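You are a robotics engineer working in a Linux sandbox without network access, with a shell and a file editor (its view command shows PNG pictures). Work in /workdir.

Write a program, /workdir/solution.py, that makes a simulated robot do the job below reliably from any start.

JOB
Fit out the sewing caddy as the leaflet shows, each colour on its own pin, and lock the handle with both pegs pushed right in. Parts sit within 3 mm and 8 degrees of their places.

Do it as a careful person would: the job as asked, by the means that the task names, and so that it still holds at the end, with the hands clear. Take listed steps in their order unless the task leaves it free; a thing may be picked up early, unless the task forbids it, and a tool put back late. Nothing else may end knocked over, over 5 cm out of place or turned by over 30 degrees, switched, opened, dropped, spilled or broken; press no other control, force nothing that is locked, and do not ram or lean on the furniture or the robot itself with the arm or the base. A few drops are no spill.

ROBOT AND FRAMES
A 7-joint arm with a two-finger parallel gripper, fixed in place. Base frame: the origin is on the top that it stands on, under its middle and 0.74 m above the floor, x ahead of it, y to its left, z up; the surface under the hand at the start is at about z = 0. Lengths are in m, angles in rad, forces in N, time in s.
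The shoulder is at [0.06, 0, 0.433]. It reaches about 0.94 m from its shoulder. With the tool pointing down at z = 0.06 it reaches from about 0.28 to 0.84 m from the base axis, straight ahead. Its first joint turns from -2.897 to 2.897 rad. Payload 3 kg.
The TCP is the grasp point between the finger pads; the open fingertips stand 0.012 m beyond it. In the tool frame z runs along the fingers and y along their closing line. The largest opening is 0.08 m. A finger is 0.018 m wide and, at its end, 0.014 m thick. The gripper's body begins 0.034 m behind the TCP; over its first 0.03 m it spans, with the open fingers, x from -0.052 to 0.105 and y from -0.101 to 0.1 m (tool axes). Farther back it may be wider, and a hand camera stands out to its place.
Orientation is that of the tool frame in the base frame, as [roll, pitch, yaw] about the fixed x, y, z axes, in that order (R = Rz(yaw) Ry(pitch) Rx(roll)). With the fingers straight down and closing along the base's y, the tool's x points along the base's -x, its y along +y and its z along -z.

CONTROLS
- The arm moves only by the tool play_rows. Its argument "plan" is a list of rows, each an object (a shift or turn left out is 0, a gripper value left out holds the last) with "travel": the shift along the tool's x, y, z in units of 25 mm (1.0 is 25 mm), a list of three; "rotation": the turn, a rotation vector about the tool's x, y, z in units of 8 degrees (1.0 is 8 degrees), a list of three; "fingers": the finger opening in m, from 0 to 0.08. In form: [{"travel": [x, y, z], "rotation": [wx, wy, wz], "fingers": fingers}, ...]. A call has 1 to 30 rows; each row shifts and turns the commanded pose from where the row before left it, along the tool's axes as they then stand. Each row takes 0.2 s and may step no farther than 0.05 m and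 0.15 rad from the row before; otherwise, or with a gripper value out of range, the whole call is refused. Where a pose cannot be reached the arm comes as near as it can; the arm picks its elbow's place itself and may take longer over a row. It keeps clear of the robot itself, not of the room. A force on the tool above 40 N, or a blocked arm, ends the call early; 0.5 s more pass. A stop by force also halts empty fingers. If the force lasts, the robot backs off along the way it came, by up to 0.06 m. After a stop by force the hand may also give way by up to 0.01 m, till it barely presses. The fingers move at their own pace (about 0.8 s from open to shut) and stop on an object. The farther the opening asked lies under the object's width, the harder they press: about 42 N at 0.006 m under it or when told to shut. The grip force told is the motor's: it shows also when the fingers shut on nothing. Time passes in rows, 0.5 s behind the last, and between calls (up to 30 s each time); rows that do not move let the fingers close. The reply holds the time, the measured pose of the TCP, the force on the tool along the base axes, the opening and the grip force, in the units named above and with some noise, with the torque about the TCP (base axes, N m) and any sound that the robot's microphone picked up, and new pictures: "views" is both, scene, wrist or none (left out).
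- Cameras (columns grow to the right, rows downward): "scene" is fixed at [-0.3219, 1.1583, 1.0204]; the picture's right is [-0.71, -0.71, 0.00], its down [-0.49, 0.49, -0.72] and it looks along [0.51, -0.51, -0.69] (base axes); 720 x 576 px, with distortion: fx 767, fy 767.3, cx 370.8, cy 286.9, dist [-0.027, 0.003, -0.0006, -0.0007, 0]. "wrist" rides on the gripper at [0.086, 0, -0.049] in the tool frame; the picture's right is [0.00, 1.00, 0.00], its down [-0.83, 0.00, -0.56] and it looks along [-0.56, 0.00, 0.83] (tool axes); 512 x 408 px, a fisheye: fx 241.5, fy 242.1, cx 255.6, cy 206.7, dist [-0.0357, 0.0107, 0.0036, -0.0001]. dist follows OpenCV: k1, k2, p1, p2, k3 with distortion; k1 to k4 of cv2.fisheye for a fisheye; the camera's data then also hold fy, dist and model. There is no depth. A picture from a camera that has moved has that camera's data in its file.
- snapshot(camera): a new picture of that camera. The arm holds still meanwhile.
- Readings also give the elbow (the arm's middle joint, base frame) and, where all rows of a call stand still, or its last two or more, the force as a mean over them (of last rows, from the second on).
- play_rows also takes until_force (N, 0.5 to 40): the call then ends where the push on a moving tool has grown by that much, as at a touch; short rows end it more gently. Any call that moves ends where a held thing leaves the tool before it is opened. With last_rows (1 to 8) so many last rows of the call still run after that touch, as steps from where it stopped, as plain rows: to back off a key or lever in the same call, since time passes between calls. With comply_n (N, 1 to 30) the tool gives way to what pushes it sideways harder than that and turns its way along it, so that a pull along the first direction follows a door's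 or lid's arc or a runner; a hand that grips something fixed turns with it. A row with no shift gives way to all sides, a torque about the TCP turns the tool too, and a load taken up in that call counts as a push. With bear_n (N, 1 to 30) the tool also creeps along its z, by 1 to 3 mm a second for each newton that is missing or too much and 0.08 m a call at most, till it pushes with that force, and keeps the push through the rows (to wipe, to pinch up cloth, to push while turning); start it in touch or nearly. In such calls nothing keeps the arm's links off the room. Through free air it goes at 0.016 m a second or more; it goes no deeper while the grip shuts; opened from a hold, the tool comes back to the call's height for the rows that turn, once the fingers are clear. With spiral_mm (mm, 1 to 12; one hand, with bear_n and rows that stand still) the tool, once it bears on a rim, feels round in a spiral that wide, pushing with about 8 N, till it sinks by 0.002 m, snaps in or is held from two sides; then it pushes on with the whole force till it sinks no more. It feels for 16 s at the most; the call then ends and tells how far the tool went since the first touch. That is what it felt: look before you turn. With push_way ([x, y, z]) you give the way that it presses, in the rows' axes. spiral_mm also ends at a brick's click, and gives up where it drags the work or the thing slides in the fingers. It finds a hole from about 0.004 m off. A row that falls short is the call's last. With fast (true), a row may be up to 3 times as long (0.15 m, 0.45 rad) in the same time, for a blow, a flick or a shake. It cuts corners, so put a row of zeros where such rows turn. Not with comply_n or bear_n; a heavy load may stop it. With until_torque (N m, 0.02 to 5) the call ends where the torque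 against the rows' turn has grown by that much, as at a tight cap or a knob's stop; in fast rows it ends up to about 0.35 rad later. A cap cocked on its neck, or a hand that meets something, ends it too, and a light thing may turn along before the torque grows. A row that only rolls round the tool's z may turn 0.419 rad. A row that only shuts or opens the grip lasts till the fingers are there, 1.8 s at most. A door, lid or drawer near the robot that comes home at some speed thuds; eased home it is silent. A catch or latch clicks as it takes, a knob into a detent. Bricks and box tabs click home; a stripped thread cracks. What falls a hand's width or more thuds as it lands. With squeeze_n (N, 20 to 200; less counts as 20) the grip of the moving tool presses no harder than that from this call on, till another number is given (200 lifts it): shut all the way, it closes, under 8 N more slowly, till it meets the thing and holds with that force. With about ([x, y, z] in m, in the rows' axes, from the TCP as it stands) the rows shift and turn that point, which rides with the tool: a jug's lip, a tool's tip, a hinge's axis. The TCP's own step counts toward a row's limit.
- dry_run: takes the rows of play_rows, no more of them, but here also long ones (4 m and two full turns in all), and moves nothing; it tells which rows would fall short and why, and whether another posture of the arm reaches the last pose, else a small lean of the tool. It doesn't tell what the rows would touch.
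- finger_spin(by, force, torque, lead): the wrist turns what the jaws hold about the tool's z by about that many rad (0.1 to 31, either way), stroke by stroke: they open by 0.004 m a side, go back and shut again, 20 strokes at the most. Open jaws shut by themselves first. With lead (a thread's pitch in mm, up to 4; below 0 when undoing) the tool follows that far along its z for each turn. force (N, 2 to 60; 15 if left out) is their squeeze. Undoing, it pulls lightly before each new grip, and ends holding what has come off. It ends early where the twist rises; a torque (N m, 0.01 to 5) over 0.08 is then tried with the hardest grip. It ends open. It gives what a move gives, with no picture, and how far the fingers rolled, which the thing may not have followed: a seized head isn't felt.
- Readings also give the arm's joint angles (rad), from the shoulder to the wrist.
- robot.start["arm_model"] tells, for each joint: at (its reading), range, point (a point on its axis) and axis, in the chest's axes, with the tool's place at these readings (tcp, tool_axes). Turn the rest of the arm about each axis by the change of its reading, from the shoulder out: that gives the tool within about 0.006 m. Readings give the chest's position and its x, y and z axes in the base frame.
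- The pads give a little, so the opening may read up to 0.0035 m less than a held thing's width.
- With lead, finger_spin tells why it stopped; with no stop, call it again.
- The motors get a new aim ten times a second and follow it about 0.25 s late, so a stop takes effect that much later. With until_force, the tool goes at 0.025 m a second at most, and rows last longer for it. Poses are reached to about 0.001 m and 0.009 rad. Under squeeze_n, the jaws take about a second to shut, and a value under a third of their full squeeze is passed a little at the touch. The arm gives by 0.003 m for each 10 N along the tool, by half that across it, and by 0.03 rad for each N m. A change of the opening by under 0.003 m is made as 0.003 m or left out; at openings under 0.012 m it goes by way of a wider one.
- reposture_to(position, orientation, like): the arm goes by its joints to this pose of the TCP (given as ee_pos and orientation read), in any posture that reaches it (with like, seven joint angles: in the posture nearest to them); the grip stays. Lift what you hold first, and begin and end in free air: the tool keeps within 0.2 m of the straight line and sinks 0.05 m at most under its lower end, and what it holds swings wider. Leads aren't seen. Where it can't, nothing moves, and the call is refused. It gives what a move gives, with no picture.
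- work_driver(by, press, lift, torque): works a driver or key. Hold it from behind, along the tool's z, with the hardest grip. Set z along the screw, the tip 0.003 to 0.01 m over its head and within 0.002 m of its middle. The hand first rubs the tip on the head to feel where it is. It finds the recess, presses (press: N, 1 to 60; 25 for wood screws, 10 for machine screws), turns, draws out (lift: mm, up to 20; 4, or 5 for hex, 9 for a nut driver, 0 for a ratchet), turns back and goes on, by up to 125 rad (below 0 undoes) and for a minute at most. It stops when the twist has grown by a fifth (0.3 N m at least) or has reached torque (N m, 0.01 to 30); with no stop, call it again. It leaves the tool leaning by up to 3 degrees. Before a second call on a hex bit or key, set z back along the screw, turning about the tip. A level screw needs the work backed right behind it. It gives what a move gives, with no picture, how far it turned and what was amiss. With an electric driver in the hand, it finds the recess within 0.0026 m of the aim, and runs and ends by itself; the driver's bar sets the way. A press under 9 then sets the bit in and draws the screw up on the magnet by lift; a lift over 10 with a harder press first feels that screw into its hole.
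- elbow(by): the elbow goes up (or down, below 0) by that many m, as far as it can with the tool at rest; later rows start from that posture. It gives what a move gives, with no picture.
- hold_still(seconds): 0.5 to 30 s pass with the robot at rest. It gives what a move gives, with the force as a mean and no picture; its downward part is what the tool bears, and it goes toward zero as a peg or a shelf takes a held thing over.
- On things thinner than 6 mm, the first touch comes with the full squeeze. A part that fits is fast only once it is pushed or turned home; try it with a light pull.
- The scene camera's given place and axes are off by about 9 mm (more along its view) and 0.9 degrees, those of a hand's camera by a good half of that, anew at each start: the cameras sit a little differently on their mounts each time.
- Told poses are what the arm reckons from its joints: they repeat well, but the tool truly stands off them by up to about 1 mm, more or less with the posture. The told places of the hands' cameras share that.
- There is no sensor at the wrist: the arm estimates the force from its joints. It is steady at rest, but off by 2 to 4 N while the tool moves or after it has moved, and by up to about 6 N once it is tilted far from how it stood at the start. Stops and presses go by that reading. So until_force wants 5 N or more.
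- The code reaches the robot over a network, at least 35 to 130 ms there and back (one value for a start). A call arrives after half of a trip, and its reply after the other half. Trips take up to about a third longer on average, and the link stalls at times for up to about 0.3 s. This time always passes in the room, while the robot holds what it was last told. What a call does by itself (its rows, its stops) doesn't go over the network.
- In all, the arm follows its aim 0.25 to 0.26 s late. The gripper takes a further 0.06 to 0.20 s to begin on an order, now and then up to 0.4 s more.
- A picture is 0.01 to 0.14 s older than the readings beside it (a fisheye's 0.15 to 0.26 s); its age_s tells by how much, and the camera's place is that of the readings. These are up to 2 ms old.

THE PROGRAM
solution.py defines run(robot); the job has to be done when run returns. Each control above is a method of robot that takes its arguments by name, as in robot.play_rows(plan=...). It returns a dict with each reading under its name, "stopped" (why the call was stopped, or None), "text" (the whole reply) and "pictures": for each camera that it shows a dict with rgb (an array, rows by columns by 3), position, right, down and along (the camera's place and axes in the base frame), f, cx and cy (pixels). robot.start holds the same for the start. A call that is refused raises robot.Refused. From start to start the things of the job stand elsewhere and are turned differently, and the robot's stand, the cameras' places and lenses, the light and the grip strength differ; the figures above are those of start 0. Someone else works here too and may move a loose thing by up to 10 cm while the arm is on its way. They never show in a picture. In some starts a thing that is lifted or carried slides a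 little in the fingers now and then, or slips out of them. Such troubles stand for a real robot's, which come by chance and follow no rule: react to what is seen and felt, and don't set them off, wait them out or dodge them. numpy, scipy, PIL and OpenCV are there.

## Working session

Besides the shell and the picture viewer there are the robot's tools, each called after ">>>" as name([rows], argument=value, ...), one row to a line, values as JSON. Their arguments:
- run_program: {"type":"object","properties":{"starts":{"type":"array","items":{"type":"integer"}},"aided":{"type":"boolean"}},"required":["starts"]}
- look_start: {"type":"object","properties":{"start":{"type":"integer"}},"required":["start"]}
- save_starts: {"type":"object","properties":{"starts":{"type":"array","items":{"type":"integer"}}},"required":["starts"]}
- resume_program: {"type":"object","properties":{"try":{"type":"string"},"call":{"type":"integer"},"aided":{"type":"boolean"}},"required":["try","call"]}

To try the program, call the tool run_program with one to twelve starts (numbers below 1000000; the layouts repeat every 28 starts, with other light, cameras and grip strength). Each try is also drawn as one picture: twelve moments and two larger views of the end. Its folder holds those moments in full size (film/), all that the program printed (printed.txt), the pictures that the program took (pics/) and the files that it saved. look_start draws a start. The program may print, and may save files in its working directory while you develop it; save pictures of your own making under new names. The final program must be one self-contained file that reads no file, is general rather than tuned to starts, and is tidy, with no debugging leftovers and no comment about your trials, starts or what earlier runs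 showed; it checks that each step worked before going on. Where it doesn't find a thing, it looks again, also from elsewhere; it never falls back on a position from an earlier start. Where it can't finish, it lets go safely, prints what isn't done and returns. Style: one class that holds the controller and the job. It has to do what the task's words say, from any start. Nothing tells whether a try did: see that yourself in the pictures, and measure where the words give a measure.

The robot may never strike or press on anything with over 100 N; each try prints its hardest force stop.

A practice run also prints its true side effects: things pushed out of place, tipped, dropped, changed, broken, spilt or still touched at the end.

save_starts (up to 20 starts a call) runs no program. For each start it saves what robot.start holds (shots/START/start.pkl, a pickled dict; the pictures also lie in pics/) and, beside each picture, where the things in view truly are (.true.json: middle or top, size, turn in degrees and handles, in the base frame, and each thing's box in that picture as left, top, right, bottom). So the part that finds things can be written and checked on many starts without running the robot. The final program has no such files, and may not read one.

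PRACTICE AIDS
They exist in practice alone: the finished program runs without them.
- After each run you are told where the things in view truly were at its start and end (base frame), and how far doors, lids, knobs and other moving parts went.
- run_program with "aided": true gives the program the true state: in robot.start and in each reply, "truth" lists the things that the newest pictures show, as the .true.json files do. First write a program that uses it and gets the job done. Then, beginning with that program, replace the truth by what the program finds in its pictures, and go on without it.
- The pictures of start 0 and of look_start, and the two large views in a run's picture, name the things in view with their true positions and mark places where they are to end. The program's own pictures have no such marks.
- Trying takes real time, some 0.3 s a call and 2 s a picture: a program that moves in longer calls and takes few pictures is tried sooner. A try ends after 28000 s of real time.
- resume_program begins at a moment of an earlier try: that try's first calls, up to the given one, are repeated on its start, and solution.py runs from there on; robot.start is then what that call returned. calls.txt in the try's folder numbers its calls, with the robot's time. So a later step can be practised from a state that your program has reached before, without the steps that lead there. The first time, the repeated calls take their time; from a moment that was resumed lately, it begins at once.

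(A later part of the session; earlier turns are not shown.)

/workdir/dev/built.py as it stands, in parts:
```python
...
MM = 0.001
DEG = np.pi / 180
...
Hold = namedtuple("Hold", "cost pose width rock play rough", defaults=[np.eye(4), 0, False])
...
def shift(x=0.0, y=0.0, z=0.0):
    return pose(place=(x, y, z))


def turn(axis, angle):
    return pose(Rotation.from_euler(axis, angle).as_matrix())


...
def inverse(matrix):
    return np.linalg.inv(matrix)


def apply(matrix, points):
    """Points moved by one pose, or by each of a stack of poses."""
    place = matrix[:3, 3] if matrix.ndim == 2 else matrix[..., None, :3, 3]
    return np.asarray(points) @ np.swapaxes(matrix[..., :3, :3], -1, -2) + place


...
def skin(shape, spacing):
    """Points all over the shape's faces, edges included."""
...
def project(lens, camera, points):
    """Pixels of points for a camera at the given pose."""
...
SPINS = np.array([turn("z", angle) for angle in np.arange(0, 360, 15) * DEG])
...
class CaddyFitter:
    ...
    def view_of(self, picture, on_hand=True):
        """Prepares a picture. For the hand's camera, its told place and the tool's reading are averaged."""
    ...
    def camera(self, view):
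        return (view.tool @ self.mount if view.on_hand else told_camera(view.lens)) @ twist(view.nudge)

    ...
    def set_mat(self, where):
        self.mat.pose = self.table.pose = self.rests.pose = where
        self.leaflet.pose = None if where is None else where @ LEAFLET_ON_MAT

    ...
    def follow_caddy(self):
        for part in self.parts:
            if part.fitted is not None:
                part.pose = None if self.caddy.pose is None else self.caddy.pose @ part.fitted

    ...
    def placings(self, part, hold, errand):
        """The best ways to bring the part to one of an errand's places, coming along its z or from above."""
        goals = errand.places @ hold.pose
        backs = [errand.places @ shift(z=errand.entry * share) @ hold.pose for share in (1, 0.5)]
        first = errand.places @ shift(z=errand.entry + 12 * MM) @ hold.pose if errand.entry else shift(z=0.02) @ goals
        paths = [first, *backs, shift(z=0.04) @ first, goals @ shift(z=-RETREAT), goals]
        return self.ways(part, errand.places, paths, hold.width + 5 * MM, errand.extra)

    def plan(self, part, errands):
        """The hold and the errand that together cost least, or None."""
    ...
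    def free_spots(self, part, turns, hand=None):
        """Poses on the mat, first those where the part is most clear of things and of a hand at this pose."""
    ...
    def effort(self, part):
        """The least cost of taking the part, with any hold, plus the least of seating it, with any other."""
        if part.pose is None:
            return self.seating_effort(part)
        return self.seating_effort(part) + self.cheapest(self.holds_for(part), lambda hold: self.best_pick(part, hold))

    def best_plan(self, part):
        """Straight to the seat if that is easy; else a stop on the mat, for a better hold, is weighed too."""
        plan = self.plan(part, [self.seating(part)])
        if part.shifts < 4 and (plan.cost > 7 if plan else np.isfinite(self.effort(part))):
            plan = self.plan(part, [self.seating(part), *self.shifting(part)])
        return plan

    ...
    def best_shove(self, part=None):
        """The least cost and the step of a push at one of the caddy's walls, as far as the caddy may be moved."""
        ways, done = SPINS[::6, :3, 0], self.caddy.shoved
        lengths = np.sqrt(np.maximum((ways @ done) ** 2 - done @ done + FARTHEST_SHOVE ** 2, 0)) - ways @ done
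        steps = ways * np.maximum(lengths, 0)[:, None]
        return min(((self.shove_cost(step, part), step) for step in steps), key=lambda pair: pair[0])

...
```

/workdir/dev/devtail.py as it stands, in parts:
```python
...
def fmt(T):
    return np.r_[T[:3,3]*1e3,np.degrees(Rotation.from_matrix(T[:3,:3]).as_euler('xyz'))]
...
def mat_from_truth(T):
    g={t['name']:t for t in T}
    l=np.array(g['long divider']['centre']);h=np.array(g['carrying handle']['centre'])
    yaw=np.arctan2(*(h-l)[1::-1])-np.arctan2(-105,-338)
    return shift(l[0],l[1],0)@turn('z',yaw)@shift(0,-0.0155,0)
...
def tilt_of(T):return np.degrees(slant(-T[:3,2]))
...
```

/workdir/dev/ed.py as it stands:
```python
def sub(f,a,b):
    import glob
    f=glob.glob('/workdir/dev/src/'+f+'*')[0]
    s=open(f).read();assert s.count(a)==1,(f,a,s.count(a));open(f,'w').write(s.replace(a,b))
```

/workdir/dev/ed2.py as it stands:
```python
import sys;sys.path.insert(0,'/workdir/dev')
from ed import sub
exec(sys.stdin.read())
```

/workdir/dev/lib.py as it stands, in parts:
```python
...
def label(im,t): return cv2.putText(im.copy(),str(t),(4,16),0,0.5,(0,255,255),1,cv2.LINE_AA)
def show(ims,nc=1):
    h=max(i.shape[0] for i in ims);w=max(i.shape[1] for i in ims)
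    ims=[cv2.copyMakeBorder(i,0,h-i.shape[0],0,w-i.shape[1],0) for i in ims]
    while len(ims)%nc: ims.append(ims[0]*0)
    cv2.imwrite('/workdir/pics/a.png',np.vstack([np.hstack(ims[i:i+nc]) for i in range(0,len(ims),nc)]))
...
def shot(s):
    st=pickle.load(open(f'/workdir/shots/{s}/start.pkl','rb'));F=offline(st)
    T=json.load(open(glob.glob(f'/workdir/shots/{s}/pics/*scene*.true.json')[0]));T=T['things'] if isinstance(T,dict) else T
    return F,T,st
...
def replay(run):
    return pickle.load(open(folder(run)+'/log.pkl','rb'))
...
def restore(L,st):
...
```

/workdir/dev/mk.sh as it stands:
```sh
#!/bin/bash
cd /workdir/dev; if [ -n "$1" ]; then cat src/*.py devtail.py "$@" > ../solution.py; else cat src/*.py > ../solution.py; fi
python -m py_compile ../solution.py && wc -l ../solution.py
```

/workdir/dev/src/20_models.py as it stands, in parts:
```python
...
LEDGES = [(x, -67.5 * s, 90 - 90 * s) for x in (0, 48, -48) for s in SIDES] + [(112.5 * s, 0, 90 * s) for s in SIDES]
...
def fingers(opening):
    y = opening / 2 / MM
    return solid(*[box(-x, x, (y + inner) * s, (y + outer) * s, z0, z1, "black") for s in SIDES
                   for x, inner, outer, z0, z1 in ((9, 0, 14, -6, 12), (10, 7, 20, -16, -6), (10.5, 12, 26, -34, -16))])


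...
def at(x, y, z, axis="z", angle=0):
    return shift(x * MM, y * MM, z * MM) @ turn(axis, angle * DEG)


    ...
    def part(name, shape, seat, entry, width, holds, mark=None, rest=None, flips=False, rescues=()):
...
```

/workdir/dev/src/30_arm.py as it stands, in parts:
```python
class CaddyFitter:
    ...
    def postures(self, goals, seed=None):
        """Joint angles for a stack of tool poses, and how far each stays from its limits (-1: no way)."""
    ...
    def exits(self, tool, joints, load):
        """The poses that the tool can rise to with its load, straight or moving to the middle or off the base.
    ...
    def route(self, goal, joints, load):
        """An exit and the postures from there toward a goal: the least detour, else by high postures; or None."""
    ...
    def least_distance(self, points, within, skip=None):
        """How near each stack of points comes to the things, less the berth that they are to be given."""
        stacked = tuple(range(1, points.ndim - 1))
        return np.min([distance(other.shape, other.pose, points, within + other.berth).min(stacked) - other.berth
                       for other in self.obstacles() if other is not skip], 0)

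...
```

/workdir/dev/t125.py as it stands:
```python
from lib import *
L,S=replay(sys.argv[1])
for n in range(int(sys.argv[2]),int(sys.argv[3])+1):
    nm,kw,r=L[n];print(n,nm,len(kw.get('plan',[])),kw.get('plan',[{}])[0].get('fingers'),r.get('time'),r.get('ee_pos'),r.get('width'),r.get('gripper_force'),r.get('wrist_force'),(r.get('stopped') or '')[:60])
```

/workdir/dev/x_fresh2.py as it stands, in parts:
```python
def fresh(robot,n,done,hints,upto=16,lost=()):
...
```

```bash
cd /workdir/dev; cat src/42_find.py src/45_look.py
```

```text
    # ------------------------------------------------------------ finding

    def colour_match(self, item, view, offsets):
        """How well a thing's faces show their colours, less what shows of its own colour around it."""
        camera, where, shape = self.camera(view), self.placed(item, view), item.shape
        eye, middle = camera[:3, 3], apply(where, shape.middle)
        rays = unit(apply(along(middle - eye, middle), DISC * shape.radius) - eye)
        depth, faces = cast(shape, where, eye, rays)
        spots = eye + rays * np.where(faces < 0, norm(middle - eye), depth)[:, None]
        seen = self.in_sight(spots, view)
        spots, faces, rays = spots[seen], faces[seen], rays[seen]
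        if shape is THIMBLE:
            dull = mirrored(shape, where, spots, faces, rays)[:, 2] < 0
            faces[dull & (np.array(shape.colours)[faces] == "shine")] = -1
        tones = sample(view.tones, project(view.lens, camera, spots + offsets[:, None]))
        colours = np.array([COLOURS[name] for name in shape.colours])
        inside = likeness(tones[:, faces >= 0], colours[faces[faces >= 0]]).sum(1)
        beside = likeness(tones[:, faces < 0], np.array(COLOURS[item.mark[0]])).sum(1) if item.mark else 0
        return inside / ((faces >= 0).sum() + beside + 1)

    def agreement(self, item, views, offsets=np.zeros((1, 3)), by_edges=0.5):
        """How well the views show the thing, from 0 to 1, with its pose shifted by each of the offsets.

        A divider's short edges count more: only they tell where it is along its length.
        """
        edge, colour, count = np.zeros(len(offsets)), np.zeros(len(offsets)), 0
        for view in views:
            points, tangents = self.edges(item, view, max(2.5, 60 * item.shape.radius))
            if len(points) > 4:
                camera = self.camera(view)
                ahead, pixels = (project(view.lens, camera, points + step * tangents) for step in (1e-5, 0))
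                dx, dy = unit(ahead - pixels).T
                grain = sample(view.grain, project(view.lens, camera, points + offsets[:, None]))
                weights = 1 + 3 * ("divider" in item.name) * (np.abs(tangents @ self.placed(item, view)[:3, 0]) < 0.5)
                edge += (grain * np.c_[dx * dx - dy * dy, 2 * dx * dy]).sum(2) @ weights
                colour += self.colour_match(item, view, offsets) * weights.sum()
                count += weights.sum()
        return np.maximum(edge, 0) ** by_edges * colour ** (1 - by_edges) / (count + 6 * len(views) + 1)

    def best_of(self, item, views, guesses, offsets, keep=3, by_edges=0.5):
        """Tries the guesses, each shifted by all the offsets, and gives the best poses."""
        tried = []
        for item.pose in guesses:
            scores = self.agreement(item, views, offsets, by_edges)
            tried.append((scores.max(), shift(*offsets[scores.argmax()]) @ item.pose))
        return [where for _, where in sorted(tried, key=lambda pair: -pair[0])[:keep]]

    def polish(self, item, views, guesses, freedom):
        """Fits the thing from each guess and keeps the best; gives its agreement."""
        fitted = []
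        for item.pose in guesses:
            self.refine([(item, freedom)], views, (5, 4, 3, 2))
            fitted.append((self.agreement(item, views)[0], item.pose))
        score, item.pose = max(fitted, key=lambda pair: pair[0])
        return score

    def ground_plan(self, views, heights):
        """Level grids round the robot, and a function that tells how the views agree on a colour there."""
        grid = np.stack(np.meshgrid(*GROUND, heights, indexing="ij"), -1)
        points, sightings, voters = grid.reshape(-1, 3), [], np.full(grid.size // 3, 0.5)
        within = self.mat.pose is None or distance(WORKPLACE, self.mat.pose, points) < 0
        for view in views:
            camera = self.camera(view)
            near = np.flatnonzero(within & (norm(points - camera[:3, 3], axis=1) < (0.55 if view.on_hand else 3)))
            near = near[self.in_sight(points[near], view)]
            sightings.append((near, sample(view.tones, project(view.lens, camera, points[near]))))
            voters[near] += 1

        def votes(colour):
            total = np.zeros(len(points))
            for seen, tones in sightings:
                total[seen] += likeness(tones, np.array(COLOURS[colour]))
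            return (total / voters).reshape(grid.shape[:3]).max(2)

        return grid[:, :, 0] * (1, 1, 0), votes

    @staticmethod
    def best_oblong(grid, evidence, half, hollow=(0, 0)):
        """The level pose at which an oblong of this half length and width, less a hollow, covers most evidence."""
        ticks = np.arange(-round(norm(half) / CELL), round(norm(half) / CELL) + 1) * CELL
        window, fits = np.dstack(np.meshgrid(ticks, ticks, indexing="ij")), []
        for spin in (turn("z", angle) for angle in np.arange(0, 180, 1.5) * DEG):
            outer, inner = ((np.abs(window @ spin[:2, :2]) < size).all(2).astype(float) for size in (half, hollow))
            sums = cv2.filter2D(evidence, -1, outer - inner)
            fits.append((sums.max(), shift(*grid.reshape(-1, 3)[sums.argmax()]) @ spin))
        return max(fits, key=lambda fit: fit[0])[1]

    def find_mat(self, views):
        """Finds the mat, with the leaflet on it facing the robot; tells whether both show."""
        self.set_mat(None)
        grid, votes = self.ground_plan(views, [MAT_TOP * MM])
        places = self.best_oblong(grid, votes("mat") - 0.7 * votes("table") - 0.05, MAT.boxes[1, 1, :2]) @ HALF_TURNS
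        self.set_mat(min(places, key=lambda where: inverse(where)[1, 3]))
        return all(self.agreement(item, views, by_edges=0)[0] > SEEN / 2 for item in (self.mat, self.leaflet))

    def set_mat(self, where):
        self.mat.pose = self.table.pose = self.rests.pose = where
        self.leaflet.pose = None if where is None else where @ LEAFLET_ON_MAT

    def find_caddy(self, views):
        """Finds the caddy afresh by its rim, the same way round as before if it is known; tells whether it shows."""
        last, self.caddy.pose = self.caddy.pose, None
        self.follow_caddy()
        grid, votes = self.ground_plan(views, [MAT_TOP * MM + CADDY_OUTSIDE[2] - 3 * MM])
        places = self.best_oblong(grid, ridges(votes("walnut")), CADDY_OUTSIDE[:2], CADDY_INSIDE) @ HALF_TURNS
        guesses = [shift(z=7.5 * MM) @ place @ turn("z", k * DEG) for place in places for k in (-3, 0, 3)
                   if last is None or gap(place, last)[1] < 90 * DEG]
        guesses = self.best_of(self.caddy, views, guesses, 3 * SQUARE)
        score = self.polish(self.caddy, views, guesses, slack(5, 3, 2, 3))
        if score < SEEN:
            self.caddy.pose = last
        self.follow_caddy()
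        return score >= SEEN

    def follow_caddy(self):
        for part in self.parts:
            if part.fitted is not None:
                part.pose = None if self.caddy.pose is None else self.caddy.pose @ part.fitted

    def find_pads(self, views):
        """Sets the hand's camera roughly, so that the dark pads show where they should."""
        ticks = np.arange(-15, 15.1, 1.5) * MM
        offsets, contrast = np.array(list(product(ticks, repeat=3))), 0
        for view in views:
            points = pad_edges(view.opening)[0] - offsets[:, None]
            outer, inner = (sample(view.tones[..., 2], project(view.lens, self.mount, points + side * PAD_NORMALS))
                            for side in SIDES)
            contrast = contrast + (outer - inner).mean(1)
        self.mount = shift(*offsets[contrast.argmax()]) @ self.mount
        self.refine([], views, (3, 2), calibrate=True)

    def ground(self, points):
        """How high the table, the mat, its rests or the caddy are at these points."""
        eye = points.mean(0) + 3 * UP
        rays = unit(points - eye)
        return eye[2] + rays[:, 2] * np.min([cast(item.shape, item.pose, eye, rays)[0]
                                             for item in (self.table, self.mat, self.rests, self.caddy)], 0)

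    def rested(self, part, axis, place):
        """The pose of a small part with its axis that way, its mark over the place and its foot on the ground."""
        where = along(axis, place - part.mark[1] * MM * axis)
        return shift(z=self.ground(place[None])[0] - apply(where, part.points)[:, 2].min()) @ where

    def vacant(self, places, heights):
        """Which places have no known part, nor the leaflet or the robot's stand, at any of these heights."""
        columns = np.array([places + height * UP for height in heights])
        return np.all([distance(other.shape, other.pose, columns, 0.01).min(0) > 4 * MM for other in self.obstacles()
                       if other.name not in ("table", "mat", "rests", "caddy")], 0)

    def on_mat(self, points):
        return distance(MAT, self.mat.pose, points * (1, 1, 0) + 7 * MM * UP) < 0

    def over_caddy(self, points):
        return (np.abs(apply(inverse(self.caddy.pose), points)[..., :2]) < CADDY_INSIDE).all(-1)

    def blobs(self, part, grid, votes):
        """The places where a small part's colour shows most as a patch of its size, clear of known things."""
        votes, size = cv2.GaussianBlur(votes(part.mark[0]), (0, 0), 0.7), round(part.shape.radius / CELL) + 1
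        ring = cv2.circle(np.zeros((2 * size + 1,) * 2, np.uint8), (size, size), size, 1)
        votes, places = (votes - 0.85 * cv2.dilate(votes, ring)).ravel(), grid.reshape(-1, 3)
        votes *= self.vacant(places, np.arange(0.012, 0.1, 0.015)) * (1 - 0.6 * self.over_caddy(places))
        for _ in range(5):
            best = votes.argmax()
            yield places[best], votes[best]
            votes[norm(places - places[best], axis=1) < 18 * MM] = 0

    def fit_small(self, part, views, place):
        """Fits a small part in any attitude that it could keep at this place; gives its agreement."""
        rough = [self.rested(part, axis, place) for axis in [UP, *SPINS[::3, :3, 0]]]
        mark = part.mark[1] * MM * UP
        place = apply(self.best_of(part, views, rough, 6 * SQUARE, keep=1, by_edges=0.2)[0], mark)
        level = np.ptp(self.ground(place + part.shape.radius * SPINS[:, :3, 0])) < 2 * MM
        guesses = [self.rested(part, axis, place) for axis in ATTITUDES[:2 + len(SPINS) if level else None]]
        fits = []
        for guess in self.best_of(part, views, guesses, 2.5 * CUBE, keep=4):
            score, axis = self.polish(part, views, [guess], LOOSE), part.pose[:3, 2]
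            if abs(axis[2]) > np.cos((30 if level else 6) * DEG):
                upright = self.rested(part, UP * np.sign(axis[2]), apply(part.pose, mark))
                score = self.polish(part, views, [upright], RESTING)
            elif abs(axis[2]) > 0.25:
                score *= 0.6 if level else 0.9
            if distance(CADDY, self.caddy.pose, apply(part.pose, part.points)).min() < -3 * MM:
                score *= 0.5
            if part.shape is PEG and self.over_caddy(part.pose[:3, 3]):
                score *= 0.6
            where, part.pose = part.pose, None
            fits.append((score * self.vacant(apply(where, [mark]), [0])[0], where))
        score, part.pose = max(fits, key=lambda fit: fit[0])
        return score

    def find_small(self, part, views, plan):
        """Tries the part's last place, then the likeliest patches of its colour; gives the best agreement."""
        fits, places = [], list(self.blobs(part, *plan))
        if part.last is not None:
            places.insert(0, (apply(part.last, part.mark[1] * MM * UP) * (1, 1, 0), max(places[0][1], 0.01)))
        for place, strength in places:
            if fits and (fits[-1][0] > SURE or strength < 0.25 * fits[0][2]):
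                break
            fits.append((self.fit_small(part, views, place), part.pose, strength))
        score, part.pose, _ = max(fits, key=lambda fit: fit[0] * max(fit[2], 0) ** 0.2)
        return score

    def fit_long(self, part, views, guesses, freedom):
        """The agreement and pose of a long part's best fit from these guesses; it may not run through a thing."""
        score = self.polish(part, views, guesses, freedom)
        core = apply(part.pose, part.points * (1, 0, 1))
        overlap = sum((distance(other.shape, other.pose, core) < -1.5 * MM).mean()
                      for other in self.obstacles() if other is not part and other is not self.rests)
        return score * max(1 - 4 * overlap, 0), part.pose

    def fit_standing(self, part, views, guess):
        guesses = [guess @ turn("z", k * DEG) for k in (-4, -2, 0, 2, 4)]
        return self.fit_long(part, views, self.best_of(part, views, guesses, 2.5 * SQUARE, keep=2), slack(3, 1, 1, 2))

    def fit_tumbled(self, part, views, standing):
        """Fits a long part that has fallen over near this standing pose, or on to something there."""
        middle = shift(*part.shape.middle)
        centre = standing @ shift(z=0.06)
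        guesses = [centre @ turn("z", yaw * DEG) @ turn("x", roll * DEG) @ inverse(middle)
                   for yaw in range(-21, 22, 3) for roll in (0, 30, -30, 60, -60, 75, -75, 90, -90, 105, -105)]
        offsets = np.array(list(product([0], range(-90, 91, 4), range(-57, 4, 4)))) * MM @ standing[:3, :3].T
        slides = np.array(list(product(range(-44, 45, 2), (-2, 0, 2), (-2, 0, 2)))) * MM @ standing[:3, :3].T
        fits = []
        for rough in self.best_of(part, views, guesses, offsets, keep=6, by_edges=0.3):
            rough = shift(z=max(-apply(rough, part.points)[:, 2].min(), 0)) @ rough
            guesses = [rough @ middle @ turn("y", y * DEG) @ turn("z", z * DEG) @ flip @ inverse(middle)
                       for y, z in [(0, 0), *product((-5, -1.5, 1.5, 5), repeat=2)] for flip in (np.eye(4), FLIP)]
            fits.append(self.fit_long(part, views, self.best_of(part, views, guesses, slides, keep=2), LOOSE))
        return max(fits, key=lambda fit: fit[0])

    def find_long(self, part, views):
        """Finds a divider or the handle standing in its rest or under its last place; else anywhere, or fallen."""
        places = [self.mat.pose @ part.rest]
        if part.last is not None:
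            places.append(shift(*apply(part.last, part.shape.middle)[:2], MAT_TOP * MM)
                          @ turn("z", np.arctan2(*part.last[1::-1, 0])))
        fits = [self.fit_standing(part, views, place) for place in places]
        if part.last is not None:
            fits.append(self.fit_long(part, views, self.best_of(part, views, [part.last], 2 * CUBE, keep=1), LOOSE))
        if max(score for score, _ in fits) < SURE:
            part.pose = None
            top = MAT_TOP * MM + part.points[:, 2].max() - 5 * MM
            grid, votes = self.ground_plan(views, [top])
            evidence = votes(part.shape.colours[0]) * self.vacant(grid, [top]) * self.on_mat(grid)
            where = self.best_oblong(grid, ridges(evidence), (part.points[:, 0].max(), 5 * MM))
            fits.append(self.fit_standing(part, views, shift(z=MAT_TOP * MM) @ where))
        if max(score for score, _ in fits) < SURE:
            fits.append(self.fit_tumbled(part, views, places[-1]))
        score, part.pose = max(fits, key=lambda fit: fit[0])
        return score

    def fit_seated(self, part, views):
        """Fits a part as being in its seat at any depth, a divider also with one end up; gives its agreement."""
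        seat = self.caddy.pose @ part.seat
        axis, tips = seat[:3, 2], np.linspace(-0.5, 0.5, 9) * part.entry / part.points[:, 0].max()
        guesses = [seat @ shift(z=4 * MM) @ turn("y", tip) for tip in (tips if "divider" in part.name else [0])]
        guesses = self.best_of(part, views, guesses, np.arange(-4, part.entry / MM)[:, None] * MM * axis, keep=2)
        score = self.polish(part, views, guesses, np.r_[0.4 * MM + 3 * MM * np.abs(axis), [2 * DEG] * 3])
        if "divider" in part.name and self.off_seat(part)[1] > part.entry - 5 * MM:
            slides = np.arange(-20, 21)[:, None] * MM * part.pose[:3, 0]
            score = self.polish(part, views, self.best_of(part, views, [part.pose], slides, keep=1), RESTING)
        return score

    def find_parts(self, parts, views):
        """Finds these parts in the views; those that don't show are left without a pose."""
        for part in parts:
            part.pose = None
        plan = self.ground_plan(views, np.array([12, 25, 45, 70]) * MM)
        for part in sorted(parts, key=lambda part: -part.shape.radius):
            fits = [(self.find_small(part, views, plan) if part.mark else self.find_long(part, views), part.pose)]
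            if part.last is not None and gap(part.last, self.caddy.pose @ part.seat)[0] < part.entry + 0.03:
                fits.append((1.2 * self.fit_seated(part, views), part.pose))
            score, where = max(fits, key=lambda fit: fit[0])
            part.sure = score > SURE and abs(where[2, 2]) > 0.99 and part.shape is not THIMBLE
            part.pose, part.last = (where, where) if score > SEEN else (None, part.last)

    def track(self, item, views, ways, freedom, by_edges=0.8):
        """Refits a thing that may have slid a little along these ways; gives its agreement."""
        offsets = np.array(list(product(range(-9, 10), repeat=len(ways)))) @ ways * 1.5 * MM
        scores = self.agreement(item, views, offsets @ views[0].tool[:3, :3].T if item.held else offsets)
        slid = shift(*offsets[scores.argmax()]) @ item.pose
        score = self.polish(item, views, [item.pose], freedom)
        stayed = item.pose
        if gap(slid, stayed)[0] > (1 if item is self.caddy else 2.5) * MM:
            if self.polish(item, views, [slid], np.maximum(freedom, RESTING)) < 1.12 * score:
                item.pose = stayed
        return self.agreement(item, views, by_edges=by_edges)[0]

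    # ------------------------------------------------------------ looking round

    def look_at(self, target, away, side, slope):
        """A list of one picture of a level frame's origin, from that side; empty if the hand can't get there."""
        ray = (target @ turn("z", side * DEG) @ turn("y", slope * DEG))[:3, 2]
        goals = along(-ray, target[:3, 3] + away * ray) @ SPINS @ inverse(GAZE)
        cost, joints = self.rate(goals[:, None], self.opening)
        cost += 0.15 * np.abs(joints - self.joints).max(1)
        for best in np.argsort(cost)[:3]:
            if np.isfinite(cost[best]) and self.reach(goals[best], joints[best]):
                return [self.look()]
        return []

    def look_round(self, point, away):
        target = pose(self.mat.pose[:3, :3], point)
        return [view for side in (-45, 45, 135, 225)
                for view in self.look_at(target, away, side, 30) or self.look_at(target, away + 0.03, side, 10)]

    def tour(self):
        """Pictures of the whole workplace; the fingers' changing gap helps to place the camera."""
        views = []
        for ((x, y), away, side, slope), opening in zip(TOUR, TOUR_OPENINGS):
            if abs(opening - self.opening) > 5 * MM:
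                self.grip(opening)
            views += self.look_at(self.mat.pose @ shift(x * MM, y * MM, 0.02), away * MM, side, slope)
        require(len(views) > 3, "the hand cannot get round the mat")
        return views

    def locate_mat(self):
        """Finds the mat in the scene's picture, with the arm moved aside if need be."""
        picture = self.robot.start["pictures"]["scene"]
        for aside in (0.25, -0.25, 0, None):
            self.tints.clear()
            if self.find_mat([self.view_of(picture, on_hand=False)]):
                return
            self.set_mat(None)
            require(aside is not None, "the mat is not to be seen")
            goal = shift(*HUB) @ shift(0, aside, 0.4) @ turn("y", np.pi)
            self.travel(goal, self.postures(goal[None])[0][0])
            picture = self.robot.snapshot(camera="scene")["pictures"]["scene"]

    def survey(self):
        """Finds the mat, the caddy and the parts, and learns how the hand's camera sits."""
        self.locate_mat()
        for part in self.parts:
            part.pose = None if part.mark else self.mat.pose @ part.rest
        views = self.tour()
        self.find_pads(views)
        require(self.find_mat(views), "the mat is not to be seen from the hand")
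        guesses = [self.mat.pose @ turn("z", k * DEG) for k in (-1, 0, 1)]
        self.polish(self.mat, views, self.best_of(self.mat, views, guesses, 3 * SQUARE, keep=1), slack(5, 0.3, 0.1, 1))
        self.set_mat(self.mat.pose)
        require(self.find_caddy(views), "the caddy is not to be seen")
        self.refine([(self.caddy, slack(3, 2, 2, 1))], views, (4, 3, 2, 1.5), calibrate=True)
        for peg in self.pegs:
            peg.last = self.mat.pose @ peg.rest
        self.find_parts(self.parts, views)
        self.pair_pegs()
        return True

    def pair_pegs(self):
        """Gives each peg the seat at its own end of the caddy."""
        one, other = self.pegs
        ends = [0 if peg.pose is None else (inverse(self.caddy.pose) @ peg.pose)[0, 3] for peg in self.pegs]
        if ends[0] < ends[1]:
            one.seat, other.seat = other.seat, one.seat

    def lose(self, part, why):
        part.last, part.pose, part.sure, part.lost = part.pose, None, False, True
        raise RuntimeError(f"the {part.name} {why}")

    def search(self, part):
        """Looks round a part's last place, then over the mat, then round the rest of the table."""
        self.grip(0.08)
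        if part.last is not None:
            target = apply(part.last, part.shape.middle) * (1, 1, 0) + 0.02 * UP
            away = part.shape.radius + (0.2 if part.pose is None else 0.14)
            self.find_parts([part], self.look_round(target, away))
        if part.pose is None:
            self.find_parts([part], self.tour())
        for place in apply(self.mat.pose, OUTSKIRTS):
            if part.pose is None:
                self.find_parts([part], self.look_round(place, 0.27))
        require(part.pose is not None, f"the {part.name} is not to be seen")
        part.sure, part.lost = True, False

    def check_caddy(self, views):
        """Refits the caddy, or finds it anew if it has been moved. Views from very near are left out."""
        last = self.caddy.pose
        views = [view for view in views if distance(CADDY, last, self.camera(view)[None, :3, 3]) > 42 * MM]
        if views and self.track(self.caddy, views, np.eye(3)[:2], STEADY) < 1.2 * SEEN:
            self.caddy.pose = last
            self.move(shift(z=max(0.2 - self.aim[2, 3], 0.03)) @ self.aim)
            self.find_caddy(self.look_round(last[:3, 3], 0.33))
            raise RuntimeError("the caddy was not where it had been")
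        self.follow_caddy()
```

```bash
cd /workdir/dev; cat > t140.py <<'E'
from fake import *
L,S=replay('054_1000')
F,V,items=restore(L,S[15])
H=F.parts[13]
print('handle',fmt(H.pose),apply(H.pose,H.shape.middle))
for p in F.parts[:13]:p.fitted=p.seat
F.follow_caddy()
t=time.time();plan=F.best_plan(H);print(time.time()-t)
print(plan and (plan.cost,fmt(plan.hold.pose),plan.pick.cost,tilt_of(plan.pick.first),plan.errand.cost,len(plan.errand.places)))
if plan:
    G=plan.pick.where@plan.hold.pose;print(fmt(G),F.postures(G[None],plan.pick.joints[None]))
    F.tool=F.aim=shift(z=.036)@G;j,m=F.postures(F.tool[None],plan.pick.joints[None]);F.joints=j[0];print(j,m)
    H.pose=inverse(plan.hold.pose);H.held=True;F.opening=.01
    hold=Hold(0,inverse(H.pose),F.opening)
    ways=F.placings(H,hold,plan.errand)
    load=np.vstack([F.palm_points,skin(fingers(F.opening),8*MM),apply(H.pose,H.points)])
    print([(round(e.level,2),round(e.cost,2)) for e in F.exits(F.tool,F.joints,load)])
    for w in ways:
        r=F.route(w.first,w.joints,load) if np.isfinite(w.cost) else None
        print('%.1f'%w.cost,fmt(w.first),w.joints,r and (r[0].level,len(r[1])))
E
OMP_NUM_THREADS=1 python t140.py; python t125.py 051_1000 2>&1 | tail -3; grep -n "" ../runs/051_start1000/calls.txt | tail -30 | cut -c1-200; cat ../runs/051_start1000/printed.txt
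```

```text
handle [ 831.05 -327.65   19.8    92.74    0.02  106.87] [ 0.89 -0.31  0.02]
25.03278350830078
(np.float64(26.551176760170716), array([140.5 ,  10.83,  43.09,  -0.  ,  80.  , -90.  ]), np.float64(0.8829977008822588), np.float64(7.255649391997982), 7, 16)
[ 831.96 -180.55   28.51 -179.98    7.26 -163.13] (array([[-0.24,  1.48,  0.01,  0.72,  0.07,  0.84, -0.58]]), array([0.25]))
[[-0.24  1.34  0.    0.88  0.09  0.82 -0.59]] [0.39]
[(np.float64(0.09), np.float64(0.23)), (np.float64(0.09), np.float64(0.18)), (np.float64(0.09), np.float64(0.15)), (np.float64(0.12), np.float64(0.23)), (np.float64(0.12), np.float64(0.18)), (np.float64(0.12), np.float64(0.15)), (np.float64(0.15), np.float64(0.23)), (np.float64(0.15), np.float64(0.18)), (np.float64(0.15), np.float64(0.15)), (np.float64(0.18), np.float64(0.23)), (np.float64(0.18), np.float64(0.18)), (np.float64(0.18), np.float64(0.15)), (np.float64(0.21), np.float64(0.23)), (np.float64(0.21), np.float64(0.18)), (np.float64(0.21), np.float64(0.15)), (np.float64(0.24), np.float64(0.23)), (np.float64(0.24), np.float64(0.18)), (np.float64(0.24), np.float64(0.15)), (np.float64(0.27), np.float64(0.23)), (np.float64(0.27), np.float64(0.18)), (np.float64(0.27), np.float64(0.15)), (np.float64(0.3), np.float64(0.23)), (np.float64(0.3), np.float64(0.18)), (np.float64(0.3), np.float64(0.15)), (np.float64(0.33), np.float64(0.23)), (np.float64(0.33), np.float64(0.18)), (np.float64(0.33), np.float64(0.15)), (np.float64(0.36), np.float64(0.23)), (np.float64(0.36), np.float64(0.18)), (np.float64(0.36), np.float64(0.15))]
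13.5 [ 200.3  -263.37   47.35 -179.85    9.97  179.91] [-1.38  0.67  0.09  2.85 -0.26 -0.44 -1.06] None
inf [ 199.7  -544.43   26.41    0.15  -10.03  179.85] [0. 0. 0. 0. 0. 0. 0.] None
inf [ 798.61 -505.64   47.69  179.85   10.03   -0.15] [-0.57  1.71 -0.1   0.47  0.    1.33 -3.65] None
inf [ 799.2  -224.69   25.3    -0.15   -9.97   -0.09] [0. 0. 0. 0. 0. 0. 0.] None
inf [ 740.6  -124.51   46.73 -179.85    9.97  179.91] [0. 0. 0. 0. 0. 0. 0.] None
inf [ 739.99 -405.57   25.79    0.15  -10.03  179.85] [0. 0. 0. 0. 0. 0. 0.] None
inf [ 258.83 -404.49   47.68  179.85   10.03   -0.15] [0. 0. 0. 0. 0. 0. 0.] None
inf [ 259.41 -123.55   25.29   -0.15   -9.97   -0.09] [0. 0. 0. 0. 0. 0. 0.] None
    return pickle.load(open(folder(run)+'/log.pkl','rb'))
                       ~~~~^^^^^^^^^^^^^^^^^^^^^^^^^^^^^
FileNotFoundError: [Errno 2] No such file or directory: '/workdir/runs/051_start1000/log.pkl'
460:460 1191.2 s play_rows
461:461 1192.2 s play_rows
462:462 1195.8 s reposture_to
463:463 1197.0 s play_rows
464:464 1198.0 s play_rows
465:465 1203.9 s play_rows
466:466 1211.1 s reposture_to
467:467 1212.3 s play_rows
468:468 1213.3 s play_rows
469:469 1217.9 s reposture_to
470:470 1219.1 s play_rows
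471:471 1220.1 s play_rows
472:472 1223.6 s reposture_to
473:473 1224.8 s play_rows
474:474 1225.8 s play_rows
475:475 1228.5 s reposture_to
476:476 1229.7 s play_rows
477:477 1230.7 s play_rows
478:478 1262.1 s play_rows
479:479 1267.3 s reposture_to
480:480 1268.5 s play_rows
481:481 1269.5 s play_rows
482:482 1270.8 s play_rows
483:483 1275.2 s play_rows
484:484 1276.2 s play_rows
485:485 1279.3 s play_rows
486:486 1312.1 s play_rows
487:487 1313.1 s play_rows
488:488 1316.3 s play_rows
489:489 1323.0 s play_rows
Trying again: the handle slipped out of the fingers.
Trying again: the hand cannot bring the handle to its place.
Trying again: the hand cannot bring the handle to its place.
Trying again: the hand cannot bring the handle to its place.
Trying again: the hand cannot bring the handle to its place.
Trying again: the hand cannot bring the handle to its place.
Trying again: the hand cannot bring the handle to its place.
Trying again: the hand cannot bring the handle to its place.
Trying again: the hand cannot bring the handle to its place.
Trying again: the hand cannot bring the handle to its place.
Trying again: the hand cannot bring the handle to its place.
Trying again: the hand cannot bring the handle to its place.
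Trying again: the hand cannot bring the handle to its place.
Giving up: no attempt is left.
Not fitted: handle, peg, peg.
```

```bash
cd /workdir/dev; cat > t141.py <<'E'
from lib import *
ims=[]
for n in (1000,1004,7,1005):
    F,T,st=shot(n);M=mat_from_truth(T);F.set_mat(M)
    v=F.view_of(st['pictures']['scene'],False)
    im=st['pictures']['scene']['rgb'][:,:,::-1].copy()
    P=apply(M,np.array([(x,y,0) for x in range(-480,726,20) for y in (-520,-400,-260)])*MM)
    for u in project(v.lens,F.camera(v),P):cv2.circle(im,tuple(np.round(u).astype(int)),1,(0,255,0),-1)
    ims.append(label(im,'%d mat %s'%(n,fmt(M).round())))
show(ims,2)
E
OMP_NUM_THREADS=1 python t141.py
```

```text
(no output)
```

View /workdir/pics/a.png

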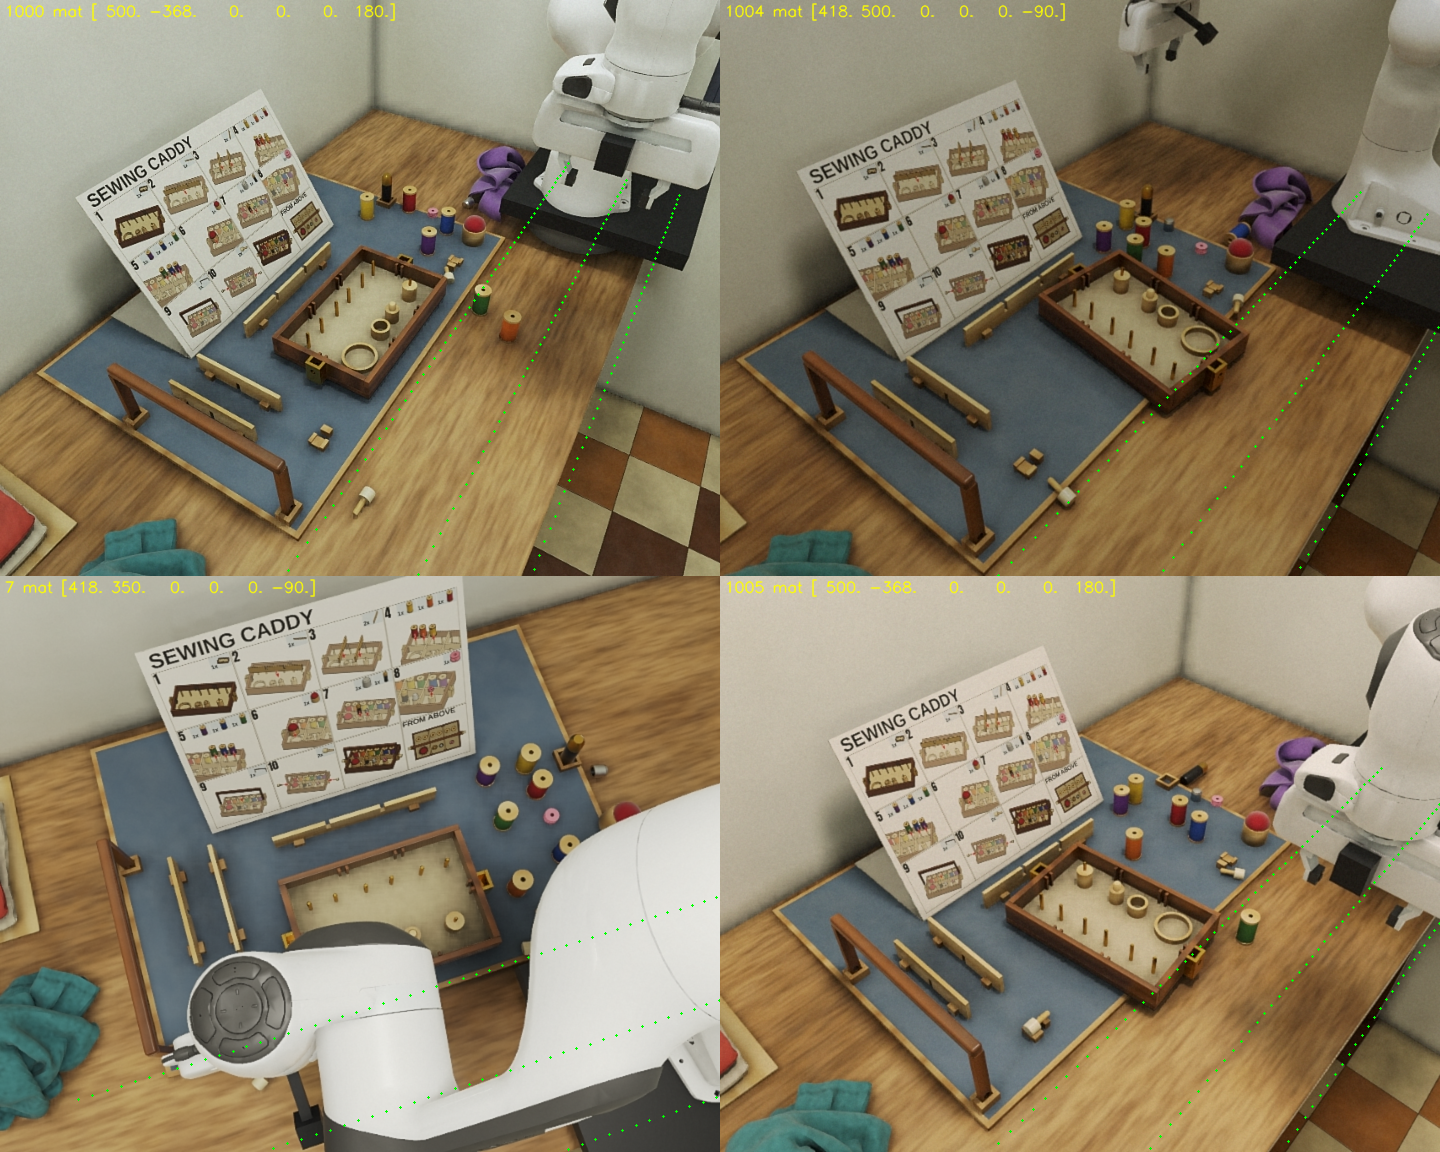

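```bash
cd /workdir/dev; python ed2.py <<'E'
sub('50_','''            places = self.free_spots(part, SPINS[::2] @ at(0, 62.5, 7.8, "x", 90))[:60]
        else:
            places = self.caddy.pose @ [at(x, y, 53, "z", yaw) @ turn("x", 90 * DEG) for x, y, yaw in LEDGES]
            places = places[self.least_distance(apply(places, part.points), 0.01, part) > -1 * MM]
''','''            flat = at(0, 62.5, 7.8, "x", 90)
            places = np.vstack([self.free_spots(part, SPINS[::2] @ flat)[:60], self.mat.pose @ FORECOURT @ flat])
        else:
            places = self.caddy.pose @ [at(x, y, 53, "z", yaw) @ turn("x", 90 * DEG) for x, y, yaw in LEDGES]
        places = places[self.least_distance(apply(places, part.points), 0.01, part) > -1 * MM]
''')
sub('15_','''FARTHEST_SHOVE = 45''','''FORECOURT = np.array([shift(x * MM, -0.37, 0) @ SPINS[k] for x in range(-240, 101, 60) for k in (-1, 0, 1, 11, 12, 13)])
FARTHEST_SHOVE = 45''')
sub('70_','''        cost, step = self.best_shove(part)
''','''        cost, step = self.best_shove(part) if np.isinf(self.effort(part)) else (np.inf, None)
''')
E
OMP_NUM_THREADS=1 python t140.py | grep -v "np.float64(0.09)"; grep -n "" ../runs/051_start1000/calls.txt | sed -n 445,462p
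```

```text
handle [ 831.05 -327.65   19.8    92.74    0.02  106.87] [ 0.89 -0.31  0.02]
28.14485263824463
(np.float64(24.693043631936547), array([140.5 ,  10.83,  43.09,  -0.  ,  80.  , -90.  ]), np.float64(0.8829977008822588), np.float64(7.255649391997982), 7, 74)
[ 831.96 -180.55   28.51 -179.98    7.26 -163.13] (array([[-0.24,  1.48,  0.01,  0.72,  0.07,  0.84, -0.58]]), array([0.25]))
[[-0.24  1.34  0.    0.88  0.09  0.82 -0.59]] [0.39]
11.6 [ 691.07   55.18   37.29 -179.93   10.14  104.89] [ 0.16  0.94 -0.06  1.76 -0.29  0.44  1.7 ] (np.float64(0.15), 1)
11.6 [ 631.07   55.31   37.32 -179.93   10.14  104.89] [ 0.31  0.85 -0.19  2.01 -0.13  0.29  1.62] (np.float64(0.15), 1)
11.6 [ 751.07   55.05   37.26 -179.93   10.14  104.89] [ 0.11  1.07 -0.01  1.47 -0.3   0.6   1.66] (np.float64(0.15), 1)
11.6 [ 571.07   55.43   37.35 -179.93   10.14  104.89] [ 0.41  0.78 -0.24  2.22 -0.04  0.16  1.59] (np.float64(0.15), 1)
11.6 [ 580.81   19.71   37.43 -179.97   10.15   89.88] [ 0.35  0.79 -0.25  2.17  0.    0.23  1.74] (np.float64(0.15), 1)
11.6 [ 640.81   19.58   37.4  -179.97   10.15   89.88] [ 0.29  0.87 -0.22  1.96 -0.03  0.36  1.75] (np.float64(0.15), 1)
445:445 1154.1 s play_rows
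446:446 1156.8 s play_rows
447:447 1162.7 s play_rows
448:448 1165.0 s play_rows
449:449 1166.5 s play_rows
450:450 1169.7 s play_rows
451:451 1170.7 s play_rows
452:452 1172.3 s play_rows
453:453 1176.0 s reposture_to
454:454 1177.2 s play_rows
455:455 1178.2 s play_rows
456:456 1183.8 s reposture_to
457:457 1185.0 s play_rows
458:458 1186.0 s play_rows
459:459 1190.0 s reposture_to
460:460 1191.2 s play_rows
461:461 1192.2 s play_rows
462:462 1195.8 s reposture_to
```

```bash
cd /workdir/dev; cat > x_case.py <<'E'
def run(robot):
    print(robot.start['ee_pos'],robot.start['orientation'],robot.start['stopped'])
    fresh(robot,1000,range(13),{13:at(845,-322,19.8,'z',106.9)@turn('x',92.7*DEG)},[13],lost=[13])
E
./mk.sh x_fresh2.py x_case.py
```

```text
1937 ../solution.py
```

>>> resume_program(try="051_start1000", call=477, aided=true)

```text
start 1000: the program ran to its end; ended at 1950 s after 135 calls; force stops 0; side effects: none; picture: runs/055_start1000/film.png
truly, at the start (base frame, m): sewing caddy middle [0.5, -0.228, 0.042], turned 180.0 degrees; long divider middle [0.5, -0.383, 0.027], turned 180.0 degrees; cross divider middle [0.775, -0.323, 0.027], turned -90.0 degrees; cross divider middle [0.715, -0.323, 0.027], turned -90.0 degrees; red cotton reel middle [0.157, -0.324, 0.035], turned -24.0 degrees; orange cotton reel middle [0.39, -0.007, 0.026], turned -22.0 degrees; yellow cotton reel middle [0.225, -0.388, 0.035], turned 180.0 degrees; green cotton reel middle [0.355, -0.074, 0.026], turned -161.0 degrees; blue cotton reel middle [0.185, -0.221, 0.035], turned 75.0 degrees; purple cotton reel middle [0.264, -0.225, 0.035], turned 135.0 degrees; wound bobbin middle [0.148, -0.271, 0.015], turned 66.0 degrees; pincushion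 middle [0.185, -0.163, 0.038], turned 180.0 degrees; needle case middle [0.16, -0.378, 0.046], turned 180.0 degrees; steel thimble middle [0.071, -0.224, 0.01], turned 74.0 degrees; carrying handle middle [0.838, -0.278, 0.072], turned -90.0 degrees; locking peg middle [0.775, -0.064, 0.009], turned 179.0 degrees
truly, at the end (base frame, m): sewing caddy middle [0.5, -0.228, 0.042], turned -180.0 degrees; long divider middle [0.5, -0.228, 0.047], turned -180.0 degrees; cross divider middle [0.542, -0.235, 0.067], turned 91.0 degrees; cross divider middle [0.458, -0.229, 0.047], turned -90.0 degrees; red cotton reel middle [0.6, -0.295, 0.043], turned -90.0 degrees; orange cotton reel middle [0.563, -0.271, 0.055], turned -22.0 degrees; yellow cotton reel middle [0.519, -0.271, 0.055], turned 180.0 degrees; green cotton reel middle [0.48, -0.271, 0.055], turned 34.0 degrees; blue cotton reel middle [0.437, -0.272, 0.055], turned 135.0 degrees; purple cotton reel middle [0.398, -0.271, 0.055], turned 14.0 degrees; wound bobbin middle [0.418, -0.186, 0.066], turned -144.0 degrees; pincushion middle [0.583, -0.185, 0.058], turned -75.0 degrees; needle case middle [0.518, -0.187, 0.066], turned -60.0 degrees; steel thimble middle [0.48, -0.187, 0.067], turned -33.0 degrees; carrying handle middle [0.503, -0.377, 0.042], turned 0.0 degrees; locking peg middle [0.775, -0.064, 0.009], turned 179.0 degrees
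[0.795, -0.2884, 0.3353] [2.984, -0.262, -0.209] None
Trying again: the handle did not come between the fingers.
Trying again: there is no way to grasp the handle.
Trying again: there is no way to grasp the handle.
Trying again: there is no way to grasp the handle.
Trying again: there is no way to grasp the handle.
Trying again: there is no way to grasp the handle.
Trying again: there is no way to grasp the handle.
Trying again: there is no way to grasp the handle.
Trying again: there is no way to grasp the handle.
Trying again: there is no way to grasp the handle.
Trying again: there is no way to grasp the handle.
Trying again: there is no way to grasp the handle.
gave up no attempt is left
[] fitted
```

```bash
cd /workdir; cut -c1-200 runs/055_start1000/trace.txt | head -90
```

```text
    caddy err[-0.  -1.5 -0.4] tilt 0/0 dyaw -0.1 s0
    found s1 cpu 18
      peg 0.45 err[-1.  -1.  -0.3] tilt 93/9
      peg 0.31 err[ 0.7 -0.9 -1.3] tilt 91/175
    LOSE handle was dropped #38 t1309 s2
== handle #38 t1309 s3
  search handle #38 t1309 s4
    found s5 cpu 17
      handle 0.39 err[406.3  85.2 -20.2] tilt 77/66 dyaw -89.6
  plan handle cpu 0 None
  plan handle cpu 16 cost 17.1 hold [140.  -6.  85. 180. -50.  90.] pick cost 2.8 tilt 27 errand 7.0
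  take handle #45 t1351 s6
    track handle  0.29 err[397.6  79.9 -20. ] tilt 77/66 dyaw -88.2 s7
    LOSE handle did not come between the fingers #52 t1395 s8
  recover #52 t1395
== handle #54 t1399 s9
  search handle #54 t1399 s10
    found s11 cpu 24
      handle 0.36 err[415.1  75.2 -30.5] tilt 89/66 dyaw -89.8
  plan handle cpu 0 None
  make_way handle #65 t1421 s12
  plan handle cpu 0 None
  plan handle cpu 0 None
    shove_cost [45.  0.  0.] inf cpu 0
    shove_cost [ 0. 45.  0.] inf cpu 15
    shove_cost [-45.   0.   0.] inf cpu 15
    shove_cost [ -0. -45.   0.] inf cpu 15
    FAIL there is no way to grasp the handle
  recover #65 t1421
== handle #65 t1421 s13
  search handle #65 t1421 s14
    found s15 cpu 18
      handle 0.39 err[406.4  34.4 -17.2] tilt 74/66 dyaw 89.4
  plan handle cpu 1 None
  make_way handle #72 t1470 s16
  plan handle cpu 1 None
  plan handle cpu 1 None
    shove_cost [45.  0.  0.] inf cpu 0
    shove_cost [ 0. 45.  0.] inf cpu 22
    shove_cost [-45.   0.   0.] inf cpu 20
    shove_cost [ -0. -45.   0.] inf cpu 20
    FAIL there is no way to grasp the handle
  recover #72 t1470
== handle #72 t1470 s17
  search handle #72 t1470 s18
    found s19 cpu 19
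      handle 0.41 err[406.3   9.7 -18.4] tilt 75/66 dyaw 89.0
  plan handle cpu 0 None
  make_way handle #79 t1517 s20
  plan handle cpu 0 None
  plan handle cpu 0 None
    shove_cost [45.  0.  0.] inf cpu 0
    shove_cost [ 0. 45.  0.] inf cpu 19
    shove_cost [-45.   0.   0.] inf cpu 22
    shove_cost [ -0. -45.   0.] inf cpu 22
    FAIL there is no way to grasp the handle
  recover #79 t1517
== handle #79 t1517 s21
  search handle #79 t1517 s22
    found s23 cpu 21
      handle 0.39 err[406.4   8.6 -17.8] tilt 76/66 dyaw 89.1
  plan handle cpu 0 None
  make_way handle #86 t1565 s24
  plan handle cpu 0 None
  plan handle cpu 0 None
    shove_cost [45.  0.  0.] inf cpu 1
    shove_cost [ 0. 45.  0.] inf cpu 24
    shove_cost [-45.   0.   0.] inf cpu 23
    shove_cost [ -0. -45.   0.] inf cpu 24
    FAIL there is no way to grasp the handle
  recover #86 t1565
== handle #86 t1565 s25
  search handle #86 t1565 s26
    found s27 cpu 21
      handle 0.39 err[406.2  10.1 -17.3] tilt 76/66 dyaw 89.1
  plan handle cpu 0 None
  make_way handle #93 t1615 s28
  plan handle cpu 0 None
  plan handle cpu 0 None
    shove_cost [45.  0.  0.] inf cpu 1
    shove_cost [ 0. 45.  0.] inf cpu 25
    shove_cost [-45.   0.   0.] inf cpu 25
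    shove_cost [ -0. -45.   0.] inf cpu 24
    FAIL there is no way to grasp the handle
  recover #93 t1615
== handle #93 t1615 s29
  search handle #93 t1615 s30
    found s31 cpu 21
      handle 0.41 err[406.1   8.8 -16.6] tilt 76/66 dyaw 89.3
  plan handle cpu 0 None
```

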